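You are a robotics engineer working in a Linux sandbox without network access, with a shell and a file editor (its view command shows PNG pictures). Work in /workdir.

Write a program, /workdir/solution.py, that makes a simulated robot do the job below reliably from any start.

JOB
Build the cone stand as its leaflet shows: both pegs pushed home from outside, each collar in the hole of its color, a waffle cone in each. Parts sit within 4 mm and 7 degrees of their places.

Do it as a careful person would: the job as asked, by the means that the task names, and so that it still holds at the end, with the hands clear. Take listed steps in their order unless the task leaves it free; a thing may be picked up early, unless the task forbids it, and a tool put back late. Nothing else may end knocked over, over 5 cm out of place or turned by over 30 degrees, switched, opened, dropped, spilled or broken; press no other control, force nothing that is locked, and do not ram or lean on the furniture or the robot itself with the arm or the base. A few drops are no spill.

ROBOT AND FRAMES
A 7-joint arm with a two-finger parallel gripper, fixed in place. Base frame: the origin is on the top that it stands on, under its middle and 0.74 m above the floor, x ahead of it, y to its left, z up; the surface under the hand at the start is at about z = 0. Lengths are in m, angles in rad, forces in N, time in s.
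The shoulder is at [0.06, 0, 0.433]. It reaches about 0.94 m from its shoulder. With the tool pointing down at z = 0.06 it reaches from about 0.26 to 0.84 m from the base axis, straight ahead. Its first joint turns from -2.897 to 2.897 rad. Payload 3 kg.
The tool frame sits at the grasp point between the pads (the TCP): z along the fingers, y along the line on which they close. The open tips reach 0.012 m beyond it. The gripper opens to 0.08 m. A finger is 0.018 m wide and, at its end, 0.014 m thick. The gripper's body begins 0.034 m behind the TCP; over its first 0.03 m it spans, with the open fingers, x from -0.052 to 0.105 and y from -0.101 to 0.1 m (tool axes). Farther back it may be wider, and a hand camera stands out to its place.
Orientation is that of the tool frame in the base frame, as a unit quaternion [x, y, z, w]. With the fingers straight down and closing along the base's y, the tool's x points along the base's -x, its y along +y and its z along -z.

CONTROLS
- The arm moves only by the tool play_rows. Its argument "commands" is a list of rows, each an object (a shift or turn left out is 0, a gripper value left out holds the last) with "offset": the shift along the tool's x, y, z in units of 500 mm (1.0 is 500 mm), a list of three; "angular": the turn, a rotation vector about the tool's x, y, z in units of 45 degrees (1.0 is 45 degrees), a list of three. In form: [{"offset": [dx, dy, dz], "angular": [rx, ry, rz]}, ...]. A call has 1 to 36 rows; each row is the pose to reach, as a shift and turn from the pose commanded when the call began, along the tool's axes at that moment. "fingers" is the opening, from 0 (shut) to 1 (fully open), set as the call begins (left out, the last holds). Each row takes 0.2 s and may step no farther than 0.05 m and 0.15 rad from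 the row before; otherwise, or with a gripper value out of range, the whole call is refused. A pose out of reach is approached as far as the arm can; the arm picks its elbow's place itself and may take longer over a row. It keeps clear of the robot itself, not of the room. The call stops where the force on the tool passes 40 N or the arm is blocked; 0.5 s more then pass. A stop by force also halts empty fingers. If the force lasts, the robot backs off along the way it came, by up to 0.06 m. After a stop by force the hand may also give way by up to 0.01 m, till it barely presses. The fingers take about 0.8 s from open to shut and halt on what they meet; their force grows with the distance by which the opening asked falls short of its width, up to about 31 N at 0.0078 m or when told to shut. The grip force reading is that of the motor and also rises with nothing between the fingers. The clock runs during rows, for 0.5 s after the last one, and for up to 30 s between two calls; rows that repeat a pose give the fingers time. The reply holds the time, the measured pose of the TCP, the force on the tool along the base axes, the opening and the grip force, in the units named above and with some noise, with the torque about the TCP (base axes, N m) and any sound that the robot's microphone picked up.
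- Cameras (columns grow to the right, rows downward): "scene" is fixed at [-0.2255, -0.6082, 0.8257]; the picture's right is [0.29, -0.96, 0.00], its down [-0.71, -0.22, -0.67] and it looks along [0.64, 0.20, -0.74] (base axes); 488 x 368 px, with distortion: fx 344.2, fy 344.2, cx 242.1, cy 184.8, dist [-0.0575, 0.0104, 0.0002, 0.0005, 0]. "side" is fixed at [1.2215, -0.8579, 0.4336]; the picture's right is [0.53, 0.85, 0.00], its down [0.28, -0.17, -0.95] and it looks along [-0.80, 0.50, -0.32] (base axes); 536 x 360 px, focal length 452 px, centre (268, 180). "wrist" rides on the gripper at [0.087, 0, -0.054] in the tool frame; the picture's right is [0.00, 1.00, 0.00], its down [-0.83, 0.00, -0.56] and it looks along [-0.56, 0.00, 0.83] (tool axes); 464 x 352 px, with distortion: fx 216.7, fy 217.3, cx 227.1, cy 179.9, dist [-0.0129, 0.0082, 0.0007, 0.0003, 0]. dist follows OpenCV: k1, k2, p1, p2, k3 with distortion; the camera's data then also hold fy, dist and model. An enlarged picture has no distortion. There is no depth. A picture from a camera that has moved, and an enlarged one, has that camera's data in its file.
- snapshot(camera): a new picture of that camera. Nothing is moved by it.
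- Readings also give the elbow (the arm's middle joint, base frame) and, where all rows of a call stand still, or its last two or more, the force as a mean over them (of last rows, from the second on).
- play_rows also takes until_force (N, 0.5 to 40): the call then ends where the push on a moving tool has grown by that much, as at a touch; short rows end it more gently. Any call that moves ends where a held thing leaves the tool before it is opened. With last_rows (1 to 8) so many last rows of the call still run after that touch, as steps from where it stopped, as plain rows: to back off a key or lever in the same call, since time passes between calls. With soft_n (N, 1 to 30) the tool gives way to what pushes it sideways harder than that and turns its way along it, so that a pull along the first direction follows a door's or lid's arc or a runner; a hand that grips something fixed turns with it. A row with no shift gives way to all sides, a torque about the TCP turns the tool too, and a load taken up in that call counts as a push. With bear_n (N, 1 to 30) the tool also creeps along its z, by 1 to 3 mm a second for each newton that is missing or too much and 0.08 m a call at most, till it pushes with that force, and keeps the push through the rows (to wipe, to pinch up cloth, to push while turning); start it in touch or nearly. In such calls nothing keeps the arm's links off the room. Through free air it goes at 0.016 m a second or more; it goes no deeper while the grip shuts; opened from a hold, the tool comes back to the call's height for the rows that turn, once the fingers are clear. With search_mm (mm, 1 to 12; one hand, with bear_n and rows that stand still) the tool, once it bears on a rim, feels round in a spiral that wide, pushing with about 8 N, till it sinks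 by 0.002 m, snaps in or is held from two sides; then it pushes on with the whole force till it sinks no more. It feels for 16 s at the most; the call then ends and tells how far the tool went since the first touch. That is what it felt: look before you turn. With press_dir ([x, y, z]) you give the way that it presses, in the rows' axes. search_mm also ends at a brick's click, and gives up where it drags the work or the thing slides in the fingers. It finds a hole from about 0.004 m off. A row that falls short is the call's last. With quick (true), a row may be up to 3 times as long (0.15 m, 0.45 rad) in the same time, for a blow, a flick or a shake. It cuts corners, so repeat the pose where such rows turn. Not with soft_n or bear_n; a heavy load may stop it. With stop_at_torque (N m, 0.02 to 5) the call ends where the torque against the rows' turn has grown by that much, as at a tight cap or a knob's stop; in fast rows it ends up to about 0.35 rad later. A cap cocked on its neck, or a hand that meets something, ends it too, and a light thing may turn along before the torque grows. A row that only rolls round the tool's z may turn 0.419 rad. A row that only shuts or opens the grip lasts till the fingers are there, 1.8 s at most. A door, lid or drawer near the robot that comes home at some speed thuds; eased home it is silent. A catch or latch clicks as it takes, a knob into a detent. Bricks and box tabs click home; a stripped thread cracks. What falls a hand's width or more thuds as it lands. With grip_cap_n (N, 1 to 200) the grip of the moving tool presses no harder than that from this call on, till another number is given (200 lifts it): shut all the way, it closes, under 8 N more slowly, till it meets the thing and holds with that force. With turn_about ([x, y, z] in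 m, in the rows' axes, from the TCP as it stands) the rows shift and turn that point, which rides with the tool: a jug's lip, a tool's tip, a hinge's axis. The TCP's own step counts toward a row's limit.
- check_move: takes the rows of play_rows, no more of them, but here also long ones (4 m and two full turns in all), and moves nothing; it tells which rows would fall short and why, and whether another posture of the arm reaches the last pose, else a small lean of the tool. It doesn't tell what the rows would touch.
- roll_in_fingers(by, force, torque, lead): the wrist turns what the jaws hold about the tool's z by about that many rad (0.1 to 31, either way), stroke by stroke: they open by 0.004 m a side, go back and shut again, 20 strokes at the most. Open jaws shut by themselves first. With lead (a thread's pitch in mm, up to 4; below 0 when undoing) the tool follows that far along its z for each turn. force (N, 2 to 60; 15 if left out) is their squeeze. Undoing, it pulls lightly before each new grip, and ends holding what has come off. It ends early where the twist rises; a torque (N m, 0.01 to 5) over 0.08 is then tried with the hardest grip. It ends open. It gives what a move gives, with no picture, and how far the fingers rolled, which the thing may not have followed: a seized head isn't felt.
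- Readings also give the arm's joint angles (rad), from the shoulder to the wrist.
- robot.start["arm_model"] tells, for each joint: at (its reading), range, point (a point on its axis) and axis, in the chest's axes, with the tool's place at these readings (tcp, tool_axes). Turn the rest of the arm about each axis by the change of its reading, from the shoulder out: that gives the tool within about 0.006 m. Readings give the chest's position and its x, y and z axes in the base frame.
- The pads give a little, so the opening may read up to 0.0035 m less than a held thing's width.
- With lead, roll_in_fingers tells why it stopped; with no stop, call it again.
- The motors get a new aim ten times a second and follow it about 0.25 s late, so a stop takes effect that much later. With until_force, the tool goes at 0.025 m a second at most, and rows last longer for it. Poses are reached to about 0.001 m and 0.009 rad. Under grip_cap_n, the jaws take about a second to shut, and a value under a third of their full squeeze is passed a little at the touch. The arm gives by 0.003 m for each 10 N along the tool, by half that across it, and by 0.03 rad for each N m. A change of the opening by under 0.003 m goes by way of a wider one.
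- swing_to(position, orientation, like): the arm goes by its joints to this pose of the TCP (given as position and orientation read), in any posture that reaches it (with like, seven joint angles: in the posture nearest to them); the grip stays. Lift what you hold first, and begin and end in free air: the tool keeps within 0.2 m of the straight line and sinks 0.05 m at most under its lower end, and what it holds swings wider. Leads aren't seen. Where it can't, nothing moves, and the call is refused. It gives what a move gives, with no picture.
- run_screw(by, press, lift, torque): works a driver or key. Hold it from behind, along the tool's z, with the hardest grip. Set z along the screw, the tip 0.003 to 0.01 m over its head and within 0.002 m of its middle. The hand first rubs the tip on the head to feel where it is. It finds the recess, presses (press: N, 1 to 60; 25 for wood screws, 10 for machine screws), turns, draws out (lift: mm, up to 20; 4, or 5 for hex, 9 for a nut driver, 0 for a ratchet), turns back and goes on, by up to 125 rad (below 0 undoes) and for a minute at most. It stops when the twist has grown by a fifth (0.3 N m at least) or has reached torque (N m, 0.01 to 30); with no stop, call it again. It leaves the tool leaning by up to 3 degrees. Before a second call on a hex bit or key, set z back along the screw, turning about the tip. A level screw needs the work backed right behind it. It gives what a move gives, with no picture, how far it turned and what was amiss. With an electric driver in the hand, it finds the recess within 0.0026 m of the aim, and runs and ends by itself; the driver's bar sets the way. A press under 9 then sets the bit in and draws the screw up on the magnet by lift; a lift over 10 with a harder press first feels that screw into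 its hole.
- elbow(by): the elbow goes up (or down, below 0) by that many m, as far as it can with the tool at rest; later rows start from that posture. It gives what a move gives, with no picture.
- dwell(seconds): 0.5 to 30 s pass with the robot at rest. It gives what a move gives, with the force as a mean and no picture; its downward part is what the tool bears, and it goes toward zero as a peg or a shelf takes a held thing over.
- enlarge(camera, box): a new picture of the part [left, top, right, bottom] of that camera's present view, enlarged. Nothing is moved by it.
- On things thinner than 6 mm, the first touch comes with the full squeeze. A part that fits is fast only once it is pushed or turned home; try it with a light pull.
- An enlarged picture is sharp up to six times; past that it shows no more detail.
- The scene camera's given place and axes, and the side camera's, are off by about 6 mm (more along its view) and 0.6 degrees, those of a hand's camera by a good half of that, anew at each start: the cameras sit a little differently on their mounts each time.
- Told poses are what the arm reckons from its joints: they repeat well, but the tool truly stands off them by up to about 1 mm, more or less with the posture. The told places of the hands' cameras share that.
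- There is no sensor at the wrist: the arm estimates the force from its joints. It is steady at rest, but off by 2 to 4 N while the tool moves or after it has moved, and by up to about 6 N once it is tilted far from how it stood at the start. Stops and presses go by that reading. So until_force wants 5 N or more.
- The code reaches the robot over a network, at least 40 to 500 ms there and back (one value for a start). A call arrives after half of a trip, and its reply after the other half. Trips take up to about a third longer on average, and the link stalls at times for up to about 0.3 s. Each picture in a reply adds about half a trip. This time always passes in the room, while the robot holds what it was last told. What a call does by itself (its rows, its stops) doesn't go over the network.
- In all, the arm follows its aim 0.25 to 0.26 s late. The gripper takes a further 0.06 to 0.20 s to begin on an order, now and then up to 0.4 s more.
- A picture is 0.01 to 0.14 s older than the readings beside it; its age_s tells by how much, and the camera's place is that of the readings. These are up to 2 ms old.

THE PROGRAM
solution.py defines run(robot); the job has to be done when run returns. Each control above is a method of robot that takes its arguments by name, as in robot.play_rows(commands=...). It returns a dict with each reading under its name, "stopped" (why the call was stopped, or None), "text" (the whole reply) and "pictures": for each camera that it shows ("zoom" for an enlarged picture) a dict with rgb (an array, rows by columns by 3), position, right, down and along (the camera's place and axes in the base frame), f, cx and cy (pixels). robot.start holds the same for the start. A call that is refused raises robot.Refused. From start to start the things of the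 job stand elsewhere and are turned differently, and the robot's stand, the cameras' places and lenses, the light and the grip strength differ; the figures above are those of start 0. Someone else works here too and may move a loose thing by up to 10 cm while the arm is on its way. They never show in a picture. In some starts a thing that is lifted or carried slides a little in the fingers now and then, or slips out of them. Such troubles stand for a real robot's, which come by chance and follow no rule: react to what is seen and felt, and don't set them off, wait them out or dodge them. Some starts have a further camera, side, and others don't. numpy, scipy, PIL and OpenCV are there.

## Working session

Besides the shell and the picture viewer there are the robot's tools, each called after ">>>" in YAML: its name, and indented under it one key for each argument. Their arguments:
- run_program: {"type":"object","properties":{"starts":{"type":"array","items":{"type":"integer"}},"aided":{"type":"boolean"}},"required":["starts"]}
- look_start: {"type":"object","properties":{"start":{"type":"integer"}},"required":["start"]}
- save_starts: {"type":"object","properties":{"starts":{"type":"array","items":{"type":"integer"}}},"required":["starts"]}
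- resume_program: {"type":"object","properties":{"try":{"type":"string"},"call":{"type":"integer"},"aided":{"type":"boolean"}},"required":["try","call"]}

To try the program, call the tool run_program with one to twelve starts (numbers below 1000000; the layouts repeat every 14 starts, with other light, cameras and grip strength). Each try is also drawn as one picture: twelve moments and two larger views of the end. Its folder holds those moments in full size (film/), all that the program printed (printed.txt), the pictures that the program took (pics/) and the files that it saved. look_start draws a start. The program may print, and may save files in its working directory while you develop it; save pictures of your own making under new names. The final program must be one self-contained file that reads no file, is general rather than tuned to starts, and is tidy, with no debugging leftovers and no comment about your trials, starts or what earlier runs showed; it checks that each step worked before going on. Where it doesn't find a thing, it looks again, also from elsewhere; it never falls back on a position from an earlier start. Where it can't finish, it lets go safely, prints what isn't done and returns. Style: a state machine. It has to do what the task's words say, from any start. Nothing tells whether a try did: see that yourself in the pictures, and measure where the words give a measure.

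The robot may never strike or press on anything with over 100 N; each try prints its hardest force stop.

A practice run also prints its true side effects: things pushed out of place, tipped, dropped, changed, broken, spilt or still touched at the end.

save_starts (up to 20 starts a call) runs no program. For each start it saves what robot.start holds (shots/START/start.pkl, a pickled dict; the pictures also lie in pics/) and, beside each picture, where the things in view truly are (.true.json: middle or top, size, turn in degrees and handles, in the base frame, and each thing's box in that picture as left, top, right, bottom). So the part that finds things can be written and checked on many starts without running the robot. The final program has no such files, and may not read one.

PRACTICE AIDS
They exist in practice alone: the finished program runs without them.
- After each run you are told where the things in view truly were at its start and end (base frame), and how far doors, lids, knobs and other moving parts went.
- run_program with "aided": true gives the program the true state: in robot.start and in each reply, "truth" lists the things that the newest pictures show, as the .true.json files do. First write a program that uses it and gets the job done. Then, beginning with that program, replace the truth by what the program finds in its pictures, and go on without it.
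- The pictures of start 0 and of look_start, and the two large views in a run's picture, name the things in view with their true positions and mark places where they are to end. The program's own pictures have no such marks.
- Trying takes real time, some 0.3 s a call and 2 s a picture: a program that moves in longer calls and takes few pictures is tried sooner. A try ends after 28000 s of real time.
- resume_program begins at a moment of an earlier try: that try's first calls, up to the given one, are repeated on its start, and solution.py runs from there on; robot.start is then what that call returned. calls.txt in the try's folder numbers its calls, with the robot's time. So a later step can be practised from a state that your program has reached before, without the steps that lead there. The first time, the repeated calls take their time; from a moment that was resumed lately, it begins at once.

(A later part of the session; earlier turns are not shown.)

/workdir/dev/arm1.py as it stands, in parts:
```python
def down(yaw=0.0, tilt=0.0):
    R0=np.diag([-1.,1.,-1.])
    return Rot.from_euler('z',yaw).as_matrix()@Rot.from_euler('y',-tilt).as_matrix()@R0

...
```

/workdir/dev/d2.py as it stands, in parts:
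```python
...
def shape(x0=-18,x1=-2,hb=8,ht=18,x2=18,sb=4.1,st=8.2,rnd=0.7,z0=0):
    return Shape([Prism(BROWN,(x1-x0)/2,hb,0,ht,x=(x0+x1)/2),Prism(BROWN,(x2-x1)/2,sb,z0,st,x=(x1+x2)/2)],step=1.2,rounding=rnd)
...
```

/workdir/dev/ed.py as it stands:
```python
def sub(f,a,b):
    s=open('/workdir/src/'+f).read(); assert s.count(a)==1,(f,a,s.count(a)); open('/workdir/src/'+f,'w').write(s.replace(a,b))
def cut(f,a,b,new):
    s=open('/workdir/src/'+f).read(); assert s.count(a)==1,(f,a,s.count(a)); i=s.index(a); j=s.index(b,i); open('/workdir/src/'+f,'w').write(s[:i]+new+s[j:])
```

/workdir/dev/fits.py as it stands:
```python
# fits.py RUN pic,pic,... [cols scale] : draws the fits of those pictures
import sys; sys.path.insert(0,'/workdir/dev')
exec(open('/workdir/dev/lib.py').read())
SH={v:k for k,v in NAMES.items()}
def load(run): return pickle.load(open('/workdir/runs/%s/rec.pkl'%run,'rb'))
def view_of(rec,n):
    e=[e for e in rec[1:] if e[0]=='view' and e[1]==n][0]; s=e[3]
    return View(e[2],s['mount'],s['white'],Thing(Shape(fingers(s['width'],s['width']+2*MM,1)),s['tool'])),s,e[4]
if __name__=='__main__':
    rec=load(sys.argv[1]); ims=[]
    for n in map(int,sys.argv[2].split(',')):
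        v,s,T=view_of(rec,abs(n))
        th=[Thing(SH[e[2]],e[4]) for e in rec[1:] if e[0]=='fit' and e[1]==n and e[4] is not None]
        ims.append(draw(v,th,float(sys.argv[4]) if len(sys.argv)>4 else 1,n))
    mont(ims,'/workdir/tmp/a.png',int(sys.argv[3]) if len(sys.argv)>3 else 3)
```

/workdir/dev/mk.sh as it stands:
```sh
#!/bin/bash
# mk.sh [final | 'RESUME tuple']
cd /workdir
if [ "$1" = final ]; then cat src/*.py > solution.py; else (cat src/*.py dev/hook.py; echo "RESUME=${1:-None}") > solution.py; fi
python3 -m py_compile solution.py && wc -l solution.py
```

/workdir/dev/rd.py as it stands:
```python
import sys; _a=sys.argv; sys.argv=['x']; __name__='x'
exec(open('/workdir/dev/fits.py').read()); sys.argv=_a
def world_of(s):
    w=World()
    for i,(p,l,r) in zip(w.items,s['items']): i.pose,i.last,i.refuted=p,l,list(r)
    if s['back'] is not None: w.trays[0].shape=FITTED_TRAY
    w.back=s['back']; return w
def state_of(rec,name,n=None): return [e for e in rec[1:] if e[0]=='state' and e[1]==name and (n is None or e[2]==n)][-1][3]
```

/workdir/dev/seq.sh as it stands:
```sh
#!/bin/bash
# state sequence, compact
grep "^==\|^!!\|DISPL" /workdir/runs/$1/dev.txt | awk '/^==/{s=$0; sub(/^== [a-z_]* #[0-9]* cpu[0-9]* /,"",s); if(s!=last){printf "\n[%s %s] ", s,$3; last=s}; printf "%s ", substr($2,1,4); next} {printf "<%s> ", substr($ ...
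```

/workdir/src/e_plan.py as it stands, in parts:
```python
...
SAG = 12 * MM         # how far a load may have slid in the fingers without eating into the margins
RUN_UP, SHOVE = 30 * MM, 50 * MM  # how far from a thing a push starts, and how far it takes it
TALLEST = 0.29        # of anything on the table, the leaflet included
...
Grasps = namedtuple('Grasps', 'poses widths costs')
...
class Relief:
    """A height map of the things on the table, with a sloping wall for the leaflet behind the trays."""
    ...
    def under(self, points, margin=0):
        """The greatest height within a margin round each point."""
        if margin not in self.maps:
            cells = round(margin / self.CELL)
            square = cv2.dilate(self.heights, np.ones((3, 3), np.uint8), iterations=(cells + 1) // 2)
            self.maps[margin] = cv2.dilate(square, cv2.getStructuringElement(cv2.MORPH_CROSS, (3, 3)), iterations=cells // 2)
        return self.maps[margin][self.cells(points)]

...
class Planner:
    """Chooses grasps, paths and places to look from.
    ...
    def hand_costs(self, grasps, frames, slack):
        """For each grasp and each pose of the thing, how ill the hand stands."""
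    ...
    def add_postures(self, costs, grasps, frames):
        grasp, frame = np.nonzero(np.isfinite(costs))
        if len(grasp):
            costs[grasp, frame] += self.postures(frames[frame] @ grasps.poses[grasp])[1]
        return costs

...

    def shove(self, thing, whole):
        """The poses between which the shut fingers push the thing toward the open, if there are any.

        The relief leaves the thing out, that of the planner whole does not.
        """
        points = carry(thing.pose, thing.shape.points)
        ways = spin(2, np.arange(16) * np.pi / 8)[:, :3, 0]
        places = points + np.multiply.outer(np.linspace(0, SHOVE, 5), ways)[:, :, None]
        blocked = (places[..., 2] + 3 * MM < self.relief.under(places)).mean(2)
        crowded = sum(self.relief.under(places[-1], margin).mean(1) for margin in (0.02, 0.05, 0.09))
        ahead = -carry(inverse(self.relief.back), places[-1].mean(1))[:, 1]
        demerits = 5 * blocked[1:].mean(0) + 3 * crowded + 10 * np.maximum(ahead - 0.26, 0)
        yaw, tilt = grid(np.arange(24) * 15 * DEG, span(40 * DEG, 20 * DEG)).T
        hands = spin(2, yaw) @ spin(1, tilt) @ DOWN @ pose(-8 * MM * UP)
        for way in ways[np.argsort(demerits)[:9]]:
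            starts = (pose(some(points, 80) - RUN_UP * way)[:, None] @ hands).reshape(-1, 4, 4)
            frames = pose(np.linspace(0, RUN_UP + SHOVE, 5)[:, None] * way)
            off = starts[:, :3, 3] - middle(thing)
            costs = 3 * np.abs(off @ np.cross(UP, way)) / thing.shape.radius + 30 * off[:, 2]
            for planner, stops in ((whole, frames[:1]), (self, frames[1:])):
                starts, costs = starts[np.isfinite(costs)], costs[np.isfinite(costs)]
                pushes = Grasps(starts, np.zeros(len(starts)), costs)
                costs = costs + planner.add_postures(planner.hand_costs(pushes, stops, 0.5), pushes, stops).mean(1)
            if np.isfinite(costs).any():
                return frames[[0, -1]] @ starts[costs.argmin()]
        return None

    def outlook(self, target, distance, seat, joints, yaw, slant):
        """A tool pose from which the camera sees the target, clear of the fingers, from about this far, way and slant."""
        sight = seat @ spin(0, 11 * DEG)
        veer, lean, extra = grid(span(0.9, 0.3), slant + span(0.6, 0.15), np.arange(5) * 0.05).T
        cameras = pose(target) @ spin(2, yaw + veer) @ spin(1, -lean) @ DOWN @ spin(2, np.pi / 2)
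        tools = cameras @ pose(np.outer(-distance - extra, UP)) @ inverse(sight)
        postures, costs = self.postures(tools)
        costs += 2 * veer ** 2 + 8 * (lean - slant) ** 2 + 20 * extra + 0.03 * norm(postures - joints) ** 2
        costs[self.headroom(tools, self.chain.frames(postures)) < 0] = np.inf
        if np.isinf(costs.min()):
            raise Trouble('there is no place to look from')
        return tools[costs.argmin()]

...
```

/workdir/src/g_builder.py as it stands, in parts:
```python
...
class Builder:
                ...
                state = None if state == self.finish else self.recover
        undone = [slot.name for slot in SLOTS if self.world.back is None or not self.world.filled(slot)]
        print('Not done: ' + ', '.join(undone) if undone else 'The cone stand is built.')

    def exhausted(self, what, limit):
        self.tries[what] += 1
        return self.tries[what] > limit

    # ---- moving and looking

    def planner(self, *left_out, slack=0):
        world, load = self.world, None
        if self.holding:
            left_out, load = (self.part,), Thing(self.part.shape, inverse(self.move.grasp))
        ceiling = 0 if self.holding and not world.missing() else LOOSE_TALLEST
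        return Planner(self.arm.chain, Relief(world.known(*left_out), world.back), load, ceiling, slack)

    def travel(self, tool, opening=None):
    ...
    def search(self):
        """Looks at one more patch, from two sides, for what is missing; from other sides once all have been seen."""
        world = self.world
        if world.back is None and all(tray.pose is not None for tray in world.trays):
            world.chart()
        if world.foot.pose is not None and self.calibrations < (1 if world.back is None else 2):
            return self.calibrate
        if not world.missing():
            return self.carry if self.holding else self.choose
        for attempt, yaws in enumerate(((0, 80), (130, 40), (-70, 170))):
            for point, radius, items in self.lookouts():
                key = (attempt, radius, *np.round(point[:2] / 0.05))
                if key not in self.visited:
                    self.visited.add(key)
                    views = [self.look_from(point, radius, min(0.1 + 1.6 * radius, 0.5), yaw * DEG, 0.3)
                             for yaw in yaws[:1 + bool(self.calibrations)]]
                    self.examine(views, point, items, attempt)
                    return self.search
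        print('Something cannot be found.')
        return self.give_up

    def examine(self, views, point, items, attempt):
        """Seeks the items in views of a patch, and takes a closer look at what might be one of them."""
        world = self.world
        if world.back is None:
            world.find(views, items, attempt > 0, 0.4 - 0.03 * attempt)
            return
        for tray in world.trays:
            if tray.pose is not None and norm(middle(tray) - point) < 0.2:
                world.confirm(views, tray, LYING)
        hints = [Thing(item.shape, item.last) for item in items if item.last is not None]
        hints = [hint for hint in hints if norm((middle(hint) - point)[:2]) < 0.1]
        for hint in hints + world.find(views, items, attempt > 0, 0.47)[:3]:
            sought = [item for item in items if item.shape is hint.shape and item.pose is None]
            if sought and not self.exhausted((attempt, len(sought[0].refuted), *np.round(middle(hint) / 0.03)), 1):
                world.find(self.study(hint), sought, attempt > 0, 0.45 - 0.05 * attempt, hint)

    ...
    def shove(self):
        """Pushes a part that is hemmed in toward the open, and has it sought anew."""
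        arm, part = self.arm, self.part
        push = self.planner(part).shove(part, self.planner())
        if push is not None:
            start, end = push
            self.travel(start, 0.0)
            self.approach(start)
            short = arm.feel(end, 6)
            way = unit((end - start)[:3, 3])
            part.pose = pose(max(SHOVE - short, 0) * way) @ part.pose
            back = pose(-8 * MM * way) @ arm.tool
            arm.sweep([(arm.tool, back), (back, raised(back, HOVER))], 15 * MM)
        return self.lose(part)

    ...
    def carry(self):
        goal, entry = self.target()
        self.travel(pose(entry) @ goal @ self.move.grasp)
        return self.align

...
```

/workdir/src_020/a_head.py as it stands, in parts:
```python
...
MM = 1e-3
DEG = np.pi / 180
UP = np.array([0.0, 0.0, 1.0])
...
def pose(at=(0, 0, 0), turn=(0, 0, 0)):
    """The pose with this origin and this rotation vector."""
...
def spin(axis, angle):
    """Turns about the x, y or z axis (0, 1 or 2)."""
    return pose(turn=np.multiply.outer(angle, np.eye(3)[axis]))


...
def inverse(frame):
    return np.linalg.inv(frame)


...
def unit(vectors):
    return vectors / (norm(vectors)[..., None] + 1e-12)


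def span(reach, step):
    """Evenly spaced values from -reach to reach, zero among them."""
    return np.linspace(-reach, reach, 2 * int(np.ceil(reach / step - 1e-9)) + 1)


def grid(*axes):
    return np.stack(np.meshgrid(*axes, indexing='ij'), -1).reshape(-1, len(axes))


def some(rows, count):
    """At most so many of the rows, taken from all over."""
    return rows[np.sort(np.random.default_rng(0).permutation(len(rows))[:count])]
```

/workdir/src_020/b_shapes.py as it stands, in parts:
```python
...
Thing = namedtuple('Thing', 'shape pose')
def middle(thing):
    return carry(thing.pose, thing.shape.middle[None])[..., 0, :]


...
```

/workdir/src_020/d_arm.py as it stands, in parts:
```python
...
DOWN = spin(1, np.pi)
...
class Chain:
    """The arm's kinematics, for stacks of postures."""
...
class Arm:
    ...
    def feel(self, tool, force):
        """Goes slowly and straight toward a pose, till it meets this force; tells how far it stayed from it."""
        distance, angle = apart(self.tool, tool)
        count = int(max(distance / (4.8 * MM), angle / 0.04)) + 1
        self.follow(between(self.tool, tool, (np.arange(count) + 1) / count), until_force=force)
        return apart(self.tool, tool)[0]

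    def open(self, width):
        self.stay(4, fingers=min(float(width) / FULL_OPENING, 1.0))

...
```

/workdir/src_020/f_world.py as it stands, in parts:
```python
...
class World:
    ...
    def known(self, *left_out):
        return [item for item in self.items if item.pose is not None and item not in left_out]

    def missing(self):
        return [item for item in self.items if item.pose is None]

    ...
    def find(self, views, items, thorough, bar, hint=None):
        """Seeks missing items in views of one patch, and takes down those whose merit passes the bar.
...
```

```bash
cd /workdir && dev/seq.sh 026_start31; head -40 runs/026_start31/dev.txt | cut -c1-170; tail -16 runs/026_start31/dev.txt; dev/seq.sh 024_start30 | tail -12;  dev/seq.sh 024_start38 | grep "TROU\|sear"; dev/seq.sh 024_start28 | grep "TROU\|sear"
```

```text
[cone in the blue collar (interim) #657] plan 
[cone in the blue collar #657] shov sear sear choo plan shov sear sear choo plan shov sear sear choo plan shov sear sear choo plan insp pick lift carr alig inse rele chec choo 
[ #717] revi choo 
[left peg #725] plan push chec choo 
[right peg #734] plan push chec choo 
[ #742] revi fini 
== plan #657 cpu0 cone in the blue collar (interim)
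== shove #657 cpu12 cone in the blue collar
   #658 t1870 12 finge=0.00 [ 460.5 -362.4  198.9] F [0.1 0.4 0.3] w0.0 q357 0.4 0.2 1.2 -2.6  
   #659 t1872 swing_to  [ 460.5 -362.3  198.8] F [-1.1  0.8  1. ] w0.0 q357 0.0 0.4 1.3 -2.7  
   #660 t1879 32 until=10 [ 460.5 -363.1   49.8] F [ 1. -1.  0.] w0.0 q357 0.0 0.4 1.1 -2.8  
   #661 t1880 18 until=6 [ 465.1 -372.3   51.2] F [-0.6  0.   0.8] w0.0 q357 0.0 0.4 1.2 -2.7 STOP stopped in row 4: the force on the tool changed by as much as was asked
   #662 t1883 11  [ 461.9 -365.3  110.5] F [ 0.5  0.1 -0.7] w0.0 q357 0.0 0.4 1.2 -2.7  
== search #662 cpu12 cone in the blue collar
   #663 t1889 23 finge=1.00 [ 476.4 -372.4  294.9] F [-1.1 -0.3  0.3] w80.1 q357 -0.4 0.1 0.9 -0.7  
   pic 1 #664 f243
   #665 t1893 14 finge=1.00 [ 501.4 -401.7  294.7] F [-0.3 -0.4 -1.4] w80.1 q357 -0.2 -0.0 0.7 -2.1  
   pic 2 #666 f250
     found cone [ 507.1 -375.1   14.4] sup 0.84 col 0.66 seen 1.00 ERR [-0.2 -0.9 -0.2] yaw -82.6 tilt 79.3/101
     missing []
== search #666 cpu18 cone in the blue collar
== choose #666 cpu18 cone in the blue collar
== plan #666 cpu18 cone in the blue collar
== shove #666 cpu27 cone in the blue collar
   #667 t1916 13 finge=0.00 [ 436.2 -368.5  199.5] F [ 0.8 -1.2 -0.1] w0.0 q357 -0.0 0.3 1.4 -2.9  
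   #668 t1917 2  [ 435.9 -368.3  198.8] F [-1.5 -0.1  0.9] w0.0 q357 -0.0 0.3 1.4 -2.8  
   #669 t1924 31 until=10 [ 436.4 -367.8   54.5] F [0.5 0.8 0.9] w0.0 q357 -0.0 0.3 1.2 -2.9  
   #670 t1926 18 until=6 [ 447.4 -378.6   54.7] F [1.  0.4 0.8] w0.0 q357 -0.0 0.3 1.3 -2.9 STOP stopped in row 5: the force on the tool changed by as much as was asked; 
   #671 t1928 11  [ 441.7 -372.7  114.5] F [ 0.9  0.6 -1.5] w0.0 q357 -0.0 0.3 1.3 -2.9  
== search #671 cpu27 cone in the blue collar
   #672 t1934 24 finge=1.00 [ 476.1 -373.1  294.9] F [ 0.8 -0.9  0.2] w80.1 q357 -0.5 0.1 0.9 -0.8  
     TRUTH waffle cone [ 513. -375.   14.] yaw -77.0 tilt 101
   pic 3 #673 f243
   #674 t1938 14 finge=1.00 [ 502.7 -404.3  294.4] F [ 0.2 -0.4 -2. ] w80.1 q357 -0.3 -0.0 0.7 -2.1  
   pic 4 #675 f252
     found cone [ 512.1 -377.3   14.3] sup 0.83 col 0.65 seen 1.03 ERR [-0.2 -1.1 -0.3] yaw -82.7 tilt 79.3/101
     missing []
== search #675 cpu34 cone in the blue collar
== choose #675 cpu34 cone in the blue collar
== plan #675 cpu34 cone in the blue collar
== shove #675 cpu43 cone in the blue collar
   #676 t1962 13 finge=0.00 [ 467.5 -365.5  199.8] F [ 0.5 -2.1 -0.9] w0.0 q357 -0.0 0.5 1.3 -2.7  
   #677 t1970 34 until=10 [ 467.7 -365.1   44.1] F [ 1.3 -1.   1.9] w0.0 q357 -0.0 0.5 1.2 -2.8  
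   #678 t1972 18 until=6 [ 485.  -382.4   45.3] F [-1.2 -0.8  0.2] w0.0 q357 -0.0 0.5 1.2 -2.7 STOP stopped in row 7: the force on the tool changed by as much as was aske
   #679 t1975 11  [ 479.  -376.7  104.4] F [-1.   0.2  0.2] w0.0 q357 -0.0 0.5 1.2 -2.7  
== search #679 cpu44 cone in the blue collar
   #751 t2208 6  [ 516.5 -372.7  338.7] F [ 1.  -0.3  0. ] w79.6 q357 0.0 0.3 1.0 -2.1  
END left dish 1.1 mm 1.4 deg
END right dish 0.9 mm 1.1 deg
END left upright 0.6 mm 0.6 deg
END right upright 0.3 mm 0.3 deg
END rack 0.4 mm 0.2 deg
END left peg 1.3 mm 1.0 deg
END right peg 0.5 mm 1.7 deg
END purple collar 0.5 mm 0.8 deg
END pink collar 0.6 mm 0.9 deg
END black collar 0.9 mm 1.1 deg
END blue collar 0.6 mm 1.0 deg
END cone in the purple collar 0.7 mm 0.3 deg
END cone in the pink collar 1.0 mm 0.2 deg
END cone in the black collar 1.4 mm 0.2 deg
END cone in the blue collar 1.0 mm 0.3 deg
[cone in the black collar #434] insp pick lift carr alig set_ 
[cone in the black collar (interim) #450] carr alig inse rele chec choo sear sear sear sear choo 
[black collar (interim) #477] plan 
[black collar #477] insp pick lift carr alig inse rele chec choo 
[cone in the black collar #498] plan insp pick lift carr alig inse rele chec choo 
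[cone in the blue collar #522] plan 
[cone in the blue collar (interim) #522] insp pick lift <!! TROUBLE the part for the cone in the blue collar did not > reco sear sear choo plan insp pick lift carr alig inse rele chec choo plan 
[cone in the blue collar #557] insp pick lift carr alig inse rele chec choo 
[ #578] revi choo 
[left peg #586] plan push chec choo 
[right peg #594] plan push chec choo 
[ #602] revi fini 
sear sear cali sear sear sear cali sear sear sear choo 
[right dish #66] plan insp pick lift carr <!! TROUBLE the arm was stopped (stopped in row 19: the held > reco sear sear choo plan insp pick lift carr <!! TROUBLE the arm was stopped (stopped in row 10: the held > reco sear sear choo plan insp pick lift carr alig inse rele chec choo 
[cone in the purple collar #345] insp pick lift carr <!! TROUBLE the arm was stopped (stopped in row 6: the held t> reco sear sear choo plan insp pick lift carr alig inse rele chec choo 
[ #513] revi sear sear choo 
sear sear cali sear sear sear cali sear sear sear choo 
[left dish #43] plan insp <     DISPLACED> sear sear choo plan insp pick <     DISPLACED> sear sear choo plan insp pick lift carr alig inse rele chec choo 
[cone in the purple collar (interim) #323] insp pick choo plan insp sear choo plan insp pick lift carr alig inse rele chec choo plan 
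```

```bash
cd /workdir && grep -A5 "== shove" runs/026_start31/dev.txt | grep "18 until" | cut -c1-120; grep "TRUTH waffle" runs/026_start31/dev.txt | head; awk '/== align #40[0-9]|== align #41[0-9]|== align #39[0-9]/{p=1} /== plan #434/{exit} p' runs/024_start30/dev.txt | cut -c1-170 | tail -62
```

```text
   #661 t1880 18 until=6 [ 465.1 -372.3   51.2] F [-0.6  0.   0.8] w0.0 q357 0.0 0.4 1.2 -2.7 STOP stopped in row 4: the
   #670 t1926 18 until=6 [ 447.4 -378.6   54.7] F [1.  0.4 0.8] w0.0 q357 -0.0 0.3 1.3 -2.9 STOP stopped in row 5: the f
   #678 t1972 18 until=6 [ 485.  -382.4   45.3] F [-1.2 -0.8  0.2] w0.0 q357 -0.0 0.5 1.2 -2.7 STOP stopped in row 7: th
   #687 t2019 18 until=6 [ 503.8 -399.6   41.9] F [ 0.3 -1.5 -0.9] w0.0 q357 -0.0 0.4 0.8 -2.7 STOP stopped in row 11: t
     TRUTH waffle cone [ 513. -375.   14.] yaw -77.0 tilt 101
     TRUTH waffle cone [ 521. -388.   14.] yaw 177.0 tilt 101
     TRUTH waffle cone [ 539. -404.   14.] yaw -168.0 tilt 101
     TRUTH waffle cone [ 555. -302.  215.] yaw 133.0 tilt 180
     TRUTH waffle cone [ 555. -300.  193.] yaw 133.0 tilt 180
     TRUTH waffle cone [ 554. -300.  103.] yaw 139.0 tilt 180
   #405 t1026 2 until=7 [ 377.3 -318.5  245.3] F [-2.2 -1.6 -0.3] w49.9 q357 0.3 -0.2 1.4 -3.1  
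== insert #405 cpu207 cone in the pink collar
   #406 t1030 18 until=6 [ 378.3 -318.3  167.6] F [-1.5 -3.6 -0.1] w49.9 q357 0.3 -0.2 1.3 -3.1  
== release #406 cpu207 cone in the pink collar
   #407 t1032 4 finge=0.79 [ 378.2 -318.4  167.5] F [-1.4 -3.7 -1. ] w62.8 q357 0.3 -0.2 1.3 -3.1  
   #408 t1034 8  [ 377.7 -318.9  227.1] F [-0.5 -1.2 -2.2] w62.8 q357 0.3 -0.2 1.4 -3.1  
== check #408 cpu207 cone in the pink collar
   #409 t1037 9 finge=1.00 [ 382.8 -325.5  237.4] F [-0.9 -1.6 -0.1] w80.0 q357 0.3 -0.1 0.7 -3.0  
     TRUTH locking peg [ 256. -325.  123.] yaw 10.0 tilt 0
     TRUTH waffle cone [ 373. -315.  103.] yaw 123.0 tilt 180
     TRUTH cone collar [ 436. -315.  119.] yaw 8.0 tilt 15
   pic 130 #410 f318
   #411 t1041 14 finge=1.00 [ 364.7 -325.3  236.4] F [ 0.  -1.4 -0.5] w80.0 q357 0.2 0.2 0.5 -1.9  
   pic 131 #412 f306
     rack True sup 0.72 col 0.60 seen 0.23 d [ 0.3 -0.5  0.2] 0.7 ERR [ 0.  -1.1 -0.4] yaw -0.6 tilt 0.1/0
     pink True sup 0.71 col 0.63 seen 0.27 d [-0.4 -0.3 -0.3] 0.6 ERR [ 0.4 -0.9 -0.2] yaw -12.6 tilt 0.7/0
     cone True sup 0.84 col 0.48 seen 0.80 d [-1.1  0.1  0.5] 0.6 ERR [-0.2 -0.3 -0.2] yaw -11.4 tilt 0.7/180
== choose #412 cpu209 cone in the pink collar
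== plan #412 cpu209 cone in the black collar
   plan cone interim w25 [ 748.1 -213.    87.6] tilt -45 cam -96 [ 667.3 -328.8   42. ] tilt 41 cam -120
== inspect #412 cpu212 cone in the black collar (interim)
   #413 t1053 15 finge=0.49 [ 748.8 -214.1  208.4] F [-1.4 -3.2 -1.9] w40.6 q357 0.5 0.3 1.3 -2.0  
   #414 t1054 elbow by=0.30 [ 748.3 -214.5  208.8] F [-0.2 -2.8 -1. ] w38.6 q357 0.4 0.4 1.3 -2.1  out of reach, approached as far as the arm can: row 1
   pic 132 #415 f216
     ctray True sup 0.67 col 0.86 seen 0.14 d [-0.7 -0.4 -0.1] 0.2 
     cone True sup 0.75 col 0.85 seen 0.24 d [-1.2 -3.2  0. ] 0.0 ERR [-0.6 -2.8 -0.6] yaw -9.9 tilt 179.8/0
== pick #415 cpu212 cone in the black collar (interim)
   #416 t1057 4  [ 747.  -217.7  208.6] F [-1.3  0.3  0.7] w38.6 q357 0.4 0.5 1.3 -2.1  
   #417 t1060 14 until=10 [ 747.7 -217.8  147.2] F [-0.9 -1.9  1.8] w38.6 q357 0.4 0.4 1.2 -2.1  
   pic 133 #418 f216
     ctray True sup 0.62 col 0.92 seen 0.20 d [-0.1 -0.6 -0. ] 0.1 
     cone True sup 0.92 col 0.80 seen 0.68 d [ 0.3  2.8 -0.1] 0.0 ERR [-0.3 -0.  -0.7] yaw -9.9 tilt 179.8/0
   pic 134 #419 f274
     cone True sup 0.93 col 0.79 seen 0.69 d [-0.   0.1 -0.1] 0.0 ERR [-0.3  0.1 -0.8] yaw -10.7 tilt 179.8/0
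   #420 t1062 4  [ 747.6 -214.8  147.5] F [-1.2 -2.8  1.1] w38.6 q357 0.4 0.4 1.2 -2.1  
   #421 t1066 14 until=10 [ 747.7 -214.8   86.7] F [-0.9 -1.1  0.2] w38.6 q357 0.4 0.4 1.2 -2.1  
   #422 t1068 6 finge=0.00 grip_=6 [ 747.8 -214.9   86.7] F [-1.  -1.  -0.7] w26.5 q357 0.4 0.4 1.2 -2.1  
== lift #422 cpu213 cone in the black collar (interim)
   #423 t1070 6 until=10 [ 747.7 -214.3  108.8] F [-1.6 -1.8 -1.2] w26.5 q357 0.4 0.4 1.2 -2.1  
== carry #423 cpu213 cone in the black collar (interim)
   #424 t1077 28  [ 667.5 -331.3  127.3] F [-0.9  0.9 -0.2] w26.5 q357 -0.4 -0.4 0.9 -1.1  
   #425 t1078 swing_to  [ 667.1 -331.   127.2] F [-1.1  2.3 -0.4] w26.5 q357 -0.0 -0.8 1.1 -0.9  
   #426 t1080 5  [ 667.9 -330.8   71.8] F [0.1 1.7 1.5] w26.5 q357 -0.0 -0.8 1.0 -0.9  
== align #426 cpu213 cone in the black collar (interim)
     TRUTH waffle cone [ 659. -345.   71.] yaw -29.0 tilt 86
   pic 135 #427 f216
     in hand True sup 0.85 col 0.69 seen 0.69 d [-0.4  0.3  0.9] [-0.2 -0.   0.2] ERR [-0.5 -1.4 -1.3] yaw -1.2 tilt 94.0/86
   #428 t1082 3 until=7 [ 668.4 -330.3   62.3] F [-0.3  1.5  0.2] w26.5 q357 -0.0 -0.8 1.0 -0.9  
     TRUTH waffle cone [ 660. -345.   61.] yaw -29.0 tilt 86
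   pic 136 #429 f216
     in hand True sup 0.83 col 0.74 seen 0.69 d [ 0. -0.  0.] [-0. -0.  0.] ERR [-0.8 -0.9 -0.9] yaw -1.2 tilt 94.0/86
   #430 t1083 2 until=7 [ 667.7 -329.6   63.4] F [ 0.7  0.9 -0.5] w26.5 q357 -0.0 -0.8 1.0 -0.9  
== insert #430 cpu214 cone in the black collar (interim)
   #431 t1085 6 until=6 [ 667.4 -331.1   42.5] F [-0.8  3.1  0.5] w26.5 q357 -0.0 -0.8 1.0 -0.8  
== release #431 cpu214 cone in the black collar (interim)
   #432 t1087 4 finge=0.49 [ 667.3 -331.1   42.4] F [-0.4  3.6  0.9] w39.4 q357 -0.0 -0.8 1.0 -0.8  
   #433 t1089 8  [ 667.7 -331.3  102.1] F [-0.3  1.4 -0.5] w39.4 q357 -0.0 -0.8 1.0 -0.9  
== check #433 cpu214 cone in the black collar (interim)
     TRUTH waffle cone [ 659. -349.   24.] yaw -32.0 tilt 101
   pic 137 #434 f291
     cone True sup 0.92 col 0.77 seen 0.68 d [-0.7 -4.1  0. ] 0.8 ERR [-0.9 -1.  -1. ] yaw 1.2 tilt 79.3/101
== choose #434 cpu214 cone in the black collar (interim)
```

```bash
cd /workdir && cat > /tmp/e3.py <<'E'
exec(open('/workdir/dev/ed.py').read())
cut('e_plan.py','    def shove(self','    def outlook(self','''    def shove(self, thing, whole):
        """The poses between which the shut fingers push the thing toward the open, if there are any.

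        The relief leaves the thing out, that of the planner whole does not.  Fingers that meet the thing
        high up or lean over it would pin it down.
        """
        points = carry(thing.pose, thing.shape.points)
        yaw, tilt = grid(np.arange(24) * 15 * DEG, span(40 * DEG, 20 * DEG)).T
        hands = (pose(some(points, 100))[:, None] @ spin(2, yaw) @ spin(1, tilt) @ DOWN).reshape(-1, 4, 4)
        best, least = None, np.inf
        for way in spin(2, np.arange(16) * np.pi / 8)[:, :3, 0]:
            places = points + np.linspace(0.25, 1, 4)[:, None, None] * SHOVE * way
            blocked = (places[..., 2] + 3 * MM < self.relief.under(places)).mean()
            crowded = sum(self.relief.under(places[-1], margin).mean() for margin in (0.02, 0.05, 0.09))
            ahead = -carry(inverse(self.relief.back), places[-1])[:, 1].mean()
            off = hands[:, :3, 3] - middle(thing)
            costs = (30 * blocked + 20 * crowded + 60 * max(ahead - 0.26, 0) + 150 * off[:, 2]
                     + 3 * np.abs(off @ np.cross(UP, way)) / thing.shape.radius - 4 * hands[:, :3, 2] @ way)
            starts, frames = hands @ pose(-8 * MM * UP), pose(np.linspace(-RUN_UP, SHOVE, 5)[:, None] * way)
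            for planner, stops in ((whole, frames[:1]), (self, frames[1:])):
                pushes = Grasps(starts, np.zeros(len(starts)), costs)
                costs = costs + planner.add_postures(planner.hand_costs(pushes, stops, 0.5), pushes, stops).mean(1)
                starts, costs = starts[costs < least], costs[costs < least]
            if len(starts):
                best, least = frames[[0, -1]] @ starts[costs.argmin()], costs.min()
        return best

''')
E
python3 /tmp/e3.py; cat > /tmp/g6.py <<'E'
exec(open('/workdir/dev/rd.py').read())
rec=load('024_start31'); s=state_of(rec,'give_up'); w=world_of(s); part=w.items[s['part']]; ch=Chain(rec[0])
pl=Planner(ch,Relief(w.known(part),w.back),None,0,0); wh=Planner(ch,Relief(w.known(),w.back),None,0,0)
t0=time.time(); r=pl.shove(part,wh); print(time.time()-t0); print(middle(part)*1e3,part.pose[:3,2]); print(r[:,:3,3]*1e3); print(r[0])
E
python3 /tmp/g6.py
```

```text
3.6936283111572266
[ 506.58 -373.23   14.38] [-0.94 -0.28  0.19]
[[ 423.71 -411.34   15.78]
 [ 503.71 -411.34   15.78]]
[[-0.24 -0.97  0.09  0.42]
 [-0.91  0.26  0.33 -0.41]
 [-0.34  0.   -0.94  0.02]
 [ 0.    0.    0.    1.  ]]
```

```bash
cd /workdir && cat > /tmp/g7.py <<'E'
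exec(open('/workdir/dev/rd.py').read())
import inspect,textwrap
src=open('/workdir/src/e_plan.py').read(); i=src.index('    def shove(self'); j=src.index('    def outlook(self')
code=textwrap.dedent(src[i:j]).replace("        if len(starts):\n","        print('%4.0f bl %.2f cr %.3f'%(np.degrees(np.arctan2(way[1],way[0])),blocked,crowded), *((costs.min().round(2),starts[costs.argmin()][:3,3]*1e3,starts[costs.argmin()][:3,2]) if len(costs) else ()))\n        if 0:\n")
exec(code)
rec=load('024_start31'); s=state_of(rec,'give_up'); w=world_of(s); part=w.items[s['part']]; ch=Chain(rec[0])
pl=Planner(ch,Relief(w.known(part),w.back),None,0,0); wh=Planner(ch,Relief(w.known(),w.back),None,0,0)
shove(pl,part,wh)
E
python3 /tmp/g7.py
```

```text
   0 bl 0.00 cr 0.282 9.16 [ 453.71 -411.34   15.78] [ 0.09  0.33 -0.94]
  22 bl 0.22 cr 0.382 16.35 [ 455.83 -409.33   14.63] [ 0.09  0.33 -0.94]
  45 bl 0.41 cr 0.440 30.13 [ 457.3  -408.78   47.83] [ 0.    0.64 -0.77]
  68 bl 0.54 cr 0.470 35.06 [ 457.3  -408.78   47.83] [ 0.    0.64 -0.77]
  90 bl 0.59 cr 0.481
 112 bl 0.57 cr 0.483 37.61 [ 460.32 -410.03   50.06] [ 0.    0.64 -0.77]
 135 bl 0.49 cr 0.469 34.36 [ 473.82 -400.77   42.94] [-0.17  0.62 -0.77]
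 158 bl 0.31 cr 0.431 21.49 [ 465.83 -410.12   19.71] [-0.09  0.33 -0.94]
 180 bl 0.10 cr 0.336 13.66 [ 517.65 -385.55   26.43] [-0.09  0.33 -0.94]
-158 bl 0.00 cr 0.255 18.03 [ 461.2  -378.79   49.43] [ 0.    0.64 -0.77]
-135 bl 0.00 cr 0.163 16.99 [ 482.08 -382.09   45.3 ] [ 0.    0.64 -0.77]
-113 bl 0.00 cr 0.130 17.54 [ 483.67 -387.33   45.49] [ 0.    0.64 -0.77]
 -90 bl 0.00 cr 0.110 17.86 [ 470.4  -391.25   46.97] [ 0.    0.64 -0.77]
 -68 bl 0.00 cr 0.115 18.16 [ 471.   -391.1    50.77] [ 0.    0.64 -0.77]
 -45 bl 0.00 cr 0.143 18.6 [ 454.25 -386.06   55.41] [ 0.    0.64 -0.77]
 -23 bl 0.00 cr 0.208 14.02 [ 457.3  -406.37   49.22] [ 0.    0.34 -0.94]
```

```bash
cd /workdir && sed -i 's/^RUN_UP, SHOVE = 30 \* MM, 50 \* MM/RUN_UP, SHOVE = 42 * MM, 60 * MM/' src/e_plan.py && python3 /tmp/g7.py
```

```text
   0 bl 0.00 cr 0.276 8.79 [ 455.83 -409.33   14.63] [ 0.09  0.33 -0.94]
  22 bl 0.25 cr 0.390 16.88 [ 453.71 -411.34   15.78] [ 0.09  0.33 -0.94]
  45 bl 0.48 cr 0.450 32.63 [ 457.3  -408.78   47.83] [ 0.    0.64 -0.77]
  68 bl 0.61 cr 0.478
  90 bl 0.67 cr 0.485
 112 bl 0.65 cr 0.488
 135 bl 0.56 cr 0.482 37.32 [ 461.65 -409.86   50.06] [-0.17  0.62 -0.77]
 158 bl 0.37 cr 0.444 29.72 [ 471.73 -391.07   46.97] [-0.17  0.62 -0.77]
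 180 bl 0.12 cr 0.341 13.29 [ 466.49 -409.85   19.71] [-0.17  0.3  -0.94]
-158 bl 0.00 cr 0.242 15.55 [ 462.89 -409.35   50.06] [-0.32  0.56 -0.77]
-135 bl 0.00 cr 0.147 16.54 [ 472.33 -390.93   50.77] [-0.17  0.62 -0.77]
-113 bl 0.00 cr 0.097 18.23 [ 467.02 -396.58   52.12] [ 0.    0.64 -0.77]
 -90 bl 0.00 cr 0.075 19.16 [ 457.66 -401.73   53.23] [-0.17  0.62 -0.77]
 -68 bl 0.00 cr 0.081 19.15 [ 456.32 -401.91   53.23] [ 0.    0.64 -0.77]
 -45 bl 0.00 cr 0.118 17.27 [ 471.   -391.1    50.77] [ 0.    0.64 -0.77]
 -23 bl 0.00 cr 0.178 8.37 [ 453.71 -411.34   15.78] [ 0.09  0.33 -0.94]
```

```bash
cd /workdir && dev/mk.sh "('024_start31',657,'plan')"
```

```text
2069 solution.py
```

>>> resume_program:
  try: "024_start31"
  call: 657
  aided: true

```text
start 31: the program ran to its end; ended at 2472 s after 138 calls; force stops 0; side effects: none; picture: runs/027_start31/film.png
truly, at the start (base frame, m): slate foot middle [0.461, -0.31, 0.012], turned 6.0 degrees; drip dish middle [0.093, -0.315, 0.021], turned 2.0 degrees; upright middle [0.051, -0.226, 0.076], turned 2.0 degrees; locking peg middle [0.059, -0.476, 0.019], turned 2.0 degrees; drip dish middle [0.095, -0.4, 0.021], turned 2.0 degrees; upright middle [0.106, -0.225, 0.076], turned 2.0 degrees; locking peg middle [0.125, -0.474, 0.019], turned -178.0 degrees; cone rack middle [0.218, -0.332, 0.022], turned 92.0 degrees; cone collar middle [0.706, -0.462, 0.019], turned 0.0 degrees; waffle cone middle [0.8, -0.463, 0.07], turned 0.0 degrees; cone collar middle [0.706, -0.378, 0.019], turned 0.0 degrees; waffle cone middle [0.8, -0.379, 0.07], turned 0.0 degrees; cone collar middle [0.707, -0.294, 0.019], turned 0.0 degrees; waffle cone middle [0.801, -0.295, 0.07], turned 0.0 degrees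; cone collar middle [0.708, -0.21, 0.019], turned 0.0 degrees; waffle cone middle [0.802, -0.211, 0.07], turned 0.0 degrees
truly, at the end (base frame, m): slate foot middle [0.461, -0.31, 0.012], turned 6.0 degrees; drip dish middle [0.399, -0.316, 0.027], turned 6.0 degrees; upright middle [0.6, -0.295, 0.071], turned 6.0 degrees; locking peg middle [0.606, -0.295, 0.123], turned -178.0 degrees; drip dish middle [0.522, -0.304, 0.027], turned -174.0 degrees; upright middle [0.322, -0.324, 0.071], turned 6.0 degrees; locking peg middle [0.316, -0.325, 0.123], turned 10.0 degrees; cone rack middle [0.461, -0.309, 0.11], turned 6.0 degrees; cone collar middle [0.432, -0.313, 0.115], turned -16.0 degrees; waffle cone middle [0.493, -0.306, 0.103], turned 117.0 degrees; cone collar middle [0.554, -0.3, 0.115], turned -17.0 degrees; waffle cone middle [0.547, -0.39, 0.014], turned 130.0 degrees; cone collar middle [0.369, -0.318, 0.115], turned -37.0 degrees; waffle cone middle [0.369, -0.318, 0.103], turned 119.0 degrees; cone collar middle [0.493, -0.306, 0.115], turned 122.0 degrees; waffle cone middle [0.432, -0.313, 0.103], turned -166.0 degrees
There is no way to grip the cone in the blue collar.
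Not done: cone in the blue collar
cpu 286 calls 795 pics 46
```

```bash
cd /workdir; r=$(ls runs | tail -1); dev/seq.sh $r | head -4; grep -A6 "== shove" runs/$r/dev.txt | grep " until" | cut -c1-120; grep "TRUTH waffle" runs/$r/dev.txt | head
```

```text
[cone in the blue collar (interim) #657] plan 
[cone in the blue collar #657] shov sear sear choo plan shov sear sear choo plan shov sear sear choo plan shov sear sear sear sear sear sear sear sear choo plan shov sear sear sear sear sear choo plan shov sear sear choo plan give fini 
   #661 t1886 36 until=10 [ 414.6 -393.7   14.9] F [ 0.1 -1.5  1.1] w0.0 q357 0.1 0.4 0.6 -2.6  
   #662 t1887 23 until=6 [ 418.9 -395.4   15.1] F [ 0.9 -1.4  0. ] w0.0 q357 0.1 0.4 0.6 -2.6 STOP stopped in row 3: the
   #669 t1935 35 until=10 [ 414.4 -394.5   15.9] F [ 0.1  0.5 -0.1] w0.0 q357 0.1 0.4 0.6 -2.6  
   #670 t1937 23 until=6 [ 447.9 -408.7   16.5] F [ 2.1 -0.1  0.3] w0.0 q357 0.1 0.4 0.6 -2.5 STOP stopped in row 10: th
   #677 t1987 36 until=10 [ 426.7 -423.5   14.8] F [-1.2  1.3  2.3] w0.0 q357 0.0 0.6 0.6 -2.5  
   #678 t1990 23 until=6 [ 455.  -423.4   15.2] F [1.2 1.1 1.5] w0.0 q357 0.0 0.6 0.6 -2.4 STOP stopped in row 8: the fo
   #685 t2044 35 until=10 [ 537.4 -416.8   17.2] F [-0.6 -0.3  0.7] w0.0 q357 0.0 -0.0 1.0 -3.1  
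   #686 t2049 23 until=6 [ 443.  -455.5   17.2] F [0.7 0.  0.3] w0.0 q357 -0.0 -0.0 0.9 -3.2  
   #749 t2302 36 until=10 [ 431.2 -420.9   14.9] F [ 1.5 -0.3  3.9] w0.0 q357 -0.0 0.7 0.6 -2.5  
   #750 t2304 23 until=6 [ 440.1 -421.3   15. ] F [0.3 1.2 1.3] w0.0 q357 -0.0 0.7 0.6 -2.5 STOP stopped in row 4: the f
   #787 t2439 36 until=10 [ 429.2 -422.6   16.2] F [-0.1  0.6  0.6] w0.0 q357 -0.3 0.9 0.7 -2.7  
   #788 t2442 23 until=6 [ 478.8 -422.8   16.5] F [ 0.9 -0.4  0.5] w0.0 q357 -0.3 0.9 0.8 -2.6 STOP stopped in row 13: t
     TRUTH waffle cone [ 518. -377.   14.] yaw -89.0 tilt 101
     TRUTH waffle cone [ 527. -385.   14.] yaw 148.0 tilt 101
     TRUTH waffle cone [ 547. -390.   14.] yaw 130.0 tilt 101
```

```bash
cd /workdir && awk '/== search #687/{p=1} /== choose #7/{if(p) exit} p' runs/027_start31/dev.txt | grep -v "^   #" | cut -c1-150 | grep -v "tray " | head -50; python3 dev/fits.py 027_start31 7,8,9,10,11,12 3 0.9
```

```text
== search #687 cpu88 cone in the blue collar
   pic 7 #690 f245
   pic 8 #692 f251
     hint cone [ 515.5 -378.9   26. ] ERR [-3.8  0.2 11.4] yaw -41.5 tilt 82.8/101
     hint cone [ 501.  -379.7   58. ] ERR [-18.3  -0.6  43.4] yaw -56.7 tilt 175.1/101
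     missing ['cone']
   pic 9 #694 f361
   pic 10 #696 f450
     hint cone [ 534.  -371.1   14.2] ERR [14.6  8.1 -0.4] yaw -35.7 tilt 79.3/101
     missing ['cone']
   pic 11 #698 f450
   pic 12 #700 f356
     hint cone [ 534.1 -370.8   14. ] ERR [14.8  8.3 -0.5] yaw -35.2 tilt 79.3/101
     missing ['cone']
   pic 13 #702 f308
   pic 14 #704 f298
     missing ['cone']
== search #704 cpu138 cone in the blue collar
   pic 15 #706 f243
   pic 16 #708 f252
     hint cone [ 511.6 -375.8   31.7] ERR [-7.7  3.3 17.1] yaw -34.0 tilt 82.3/101
     missing ['cone']
== search #708 cpu145 cone in the blue collar
   pic 17 #711 f245
   pic 18 #713 f252
     hint cone [ 533.6 -370.2   12.3] ERR [14.3  8.9 -2.3] yaw -47.5 tilt 78.7/101
     missing ['cone']
   pic 19 #715 f353
   pic 20 #717 f426
     missing ['cone']
== search #717 cpu159 cone in the blue collar
   pic 21 #720 f266
   pic 22 #723 f237
     hint cone [ 522.3 -393.5   14.4] ERR [  3.  -14.4  -0.2] yaw -48.4 tilt 79.3/101
     hint cone [ 497.8 -380.6   38.3] ERR [-21.5  -1.4  23.7] yaw -37.6 tilt 79.3/101
     missing ['cone']
   pic 23 #727 f356
   pic 24 #729 f384
     hint cone [ 534.3 -370.8   14.1] ERR [15.   8.3 -0.5] yaw -35.3 tilt 79.3/101
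     missing ['cone']
== search #729 cpu177 cone in the blue collar
   pic 25 #732 f219
   pic 26 #734 f242
     missing ['cone']
== search #734 cpu183 cone in the blue collar
   pic 27 #738 f248
   pic 28 #741 f234
     missing ['cone']
== search #741 cpu190 cone in the blue collar
   pic 29 #744 f250
```

View /workdir/tmp/a.png

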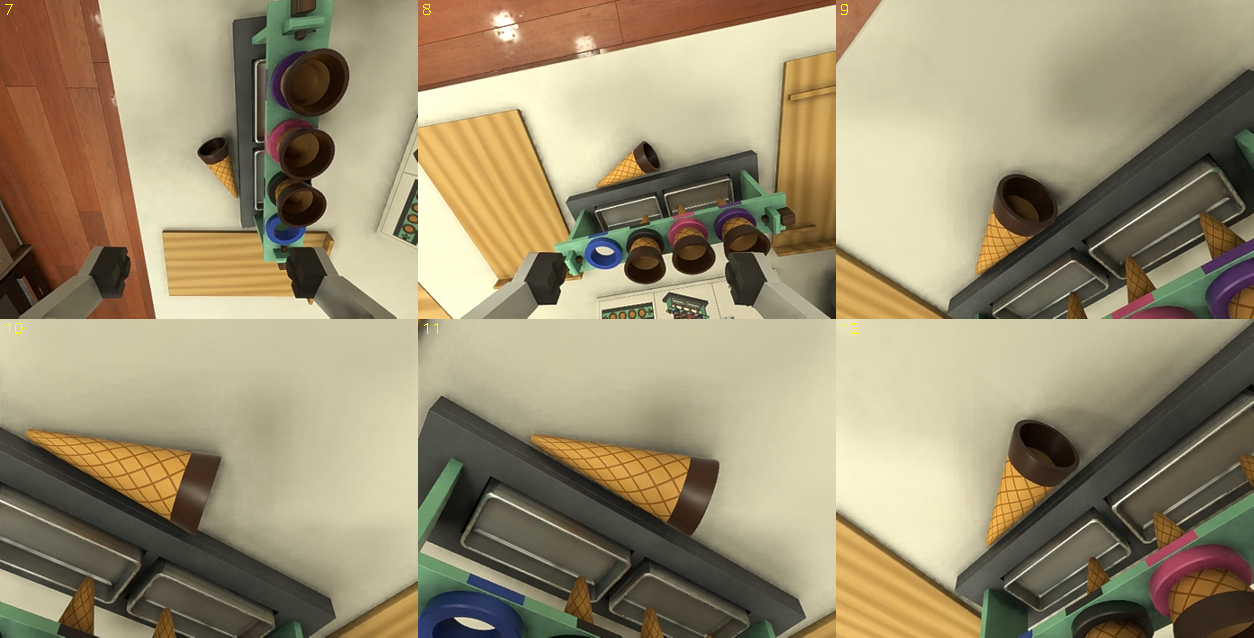

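```bash
cd /workdir && cat > /tmp/g8.py <<'E'
exec(open('/workdir/dev/rd.py').read())
rec=load('027_start31'); V=[view_of(rec,n) for n in (7,8)]; s=V[0][1]; views=[v[0] for v in V]
w=world_of(s); i=w.missing()[0]; print([(middle(Thing(i.shape,p))*1e3).round() for p in i.refuted]); i.refuted=[]
w.find(views,w.missing(),False,0.47); print(w.missing(), i.pose is not None and middle(i)*1e3)
E
python3 /tmp/g8.py; cat > /tmp/e4.py <<'E'
exec(open('/workdir/dev/ed.py').read())
sub('g_builder.py','''            short = arm.feel(end, 6)
            way = unit((end - start)[:3, 3])
            part.pose = pose(max(SHOVE - short, 0) * way) @ part.pose
''','''            short, way = arm.feel(end, 9), unit((end - start)[:3, 3])
            part.pose, part.refuted = pose(max(SHOVE - short, 0) / 2 * way) @ part.pose, []
''')
sub('g_builder.py','''            if sought and not self.exhausted((attempt, len(sought[0].refuted), *np.round(middle(hint) / 0.03)), 1):
''','''            if sought and self.first_time(attempt, *np.round(middle(hint) / 0.03)):
''')
sub('g_builder.py','''                key = (attempt, radius, *np.round(point[:2] / 0.05))
                if key not in self.visited:
                    self.visited.add(key)
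''','''                if self.first_time(attempt, radius, *np.round(point[:2] / 0.05)):
''')
sub('g_builder.py','''    # ---- moving and looking
''','''    def first_time(self, *look):
        """Whether this look has not been taken since something was last lost."""
        fresh = look not in self.visited
        self.visited.add(look)
        return fresh

    # ---- moving and looking
''')
sub('e_plan.py','20 * crowded','30 * crowded')
E
python3 /tmp/e4.py; dev/mk.sh "('024_start31',657,'plan')"
```

```text
[array([ 660., -374.,  194.]), array([ 635., -346.,   76.]), array([ 620., -337.,   62.]), array([ 620., -336.,   61.]), array([ 622., -336.,  180.]), array([ 507., -373.,   14.]), array([ 506., -374.,   14.]), array([ 516., -380.,   14.]), array([ 471., -411.,   15.])]
[] [ 518.39 -381.19   14.41]
2072 solution.py
```

>>> resume_program:
  try: "024_start31"
  call: 657
  aided: true

```text
start 31: the program ran to its end; ended at 2250 s after 55 calls; force stops 0; side effects: none; picture: runs/028_start31/film.png
truly, at the start (base frame, m): slate foot middle [0.461, -0.31, 0.012], turned 6.0 degrees; drip dish middle [0.093, -0.315, 0.021], turned 2.0 degrees; upright middle [0.051, -0.226, 0.076], turned 2.0 degrees; locking peg middle [0.059, -0.476, 0.019], turned 2.0 degrees; drip dish middle [0.095, -0.4, 0.021], turned 2.0 degrees; upright middle [0.106, -0.225, 0.076], turned 2.0 degrees; locking peg middle [0.125, -0.474, 0.019], turned -178.0 degrees; cone rack middle [0.218, -0.332, 0.022], turned 92.0 degrees; cone collar middle [0.706, -0.462, 0.019], turned 0.0 degrees; waffle cone middle [0.8, -0.463, 0.07], turned 0.0 degrees; cone collar middle [0.706, -0.378, 0.019], turned 0.0 degrees; waffle cone middle [0.8, -0.379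, 0.07], turned 0.0 degrees; cone collar middle [0.707, -0.294, 0.019], turned 0.0 degrees; waffle cone middle [0.801, -0.295, 0.07], turned 0.0 degrees; cone collar middle [0.708, -0.21, 0.019], turned 0.0 degrees; waffle cone middle [0.802, -0.211, 0.07], turned 0.0 degrees
truly, at the end (base frame, m): slate foot middle [0.461, -0.31, 0.012], turned 6.0 degrees; drip dish middle [0.399, -0.316, 0.027], turned 6.0 degrees; upright middle [0.6, -0.295, 0.071], turned 6.0 degrees; locking peg middle [0.606, -0.295, 0.123], turned -178.0 degrees; drip dish middle [0.522, -0.304, 0.027], turned -174.0 degrees; upright middle [0.322, -0.324, 0.071], turned 6.0 degrees; locking peg middle [0.316, -0.325, 0.123], turned 10.0 degrees; cone rack middle [0.461, -0.309, 0.11], turned 6.0 degrees; cone collar middle [0.432, -0.313, 0.115], turned -16.0 degrees; waffle cone middle [0.493, -0.306, 0.103], turned 117.0 degrees; cone collar middle [0.554, -0.3, 0.115], turned -17.0 degrees; waffle cone middle [0.551, -0.394, 0.014], turned 123.0 degrees; cone collar middle [0.369, -0.318, 0.115], turned -37.0 degrees; waffle cone middle [0.369, -0.318, 0.103], turned 119.0 degrees; cone collar middle [0.493, -0.306, 0.115], turned 122.0 degrees; waffle cone middle [0.432, -0.313, 0.103], turned -166.0 degrees
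There is no way to grip the cone in the blue collar.
Not done: cone in the blue collar
cpu 225 calls 712 pics 12
```

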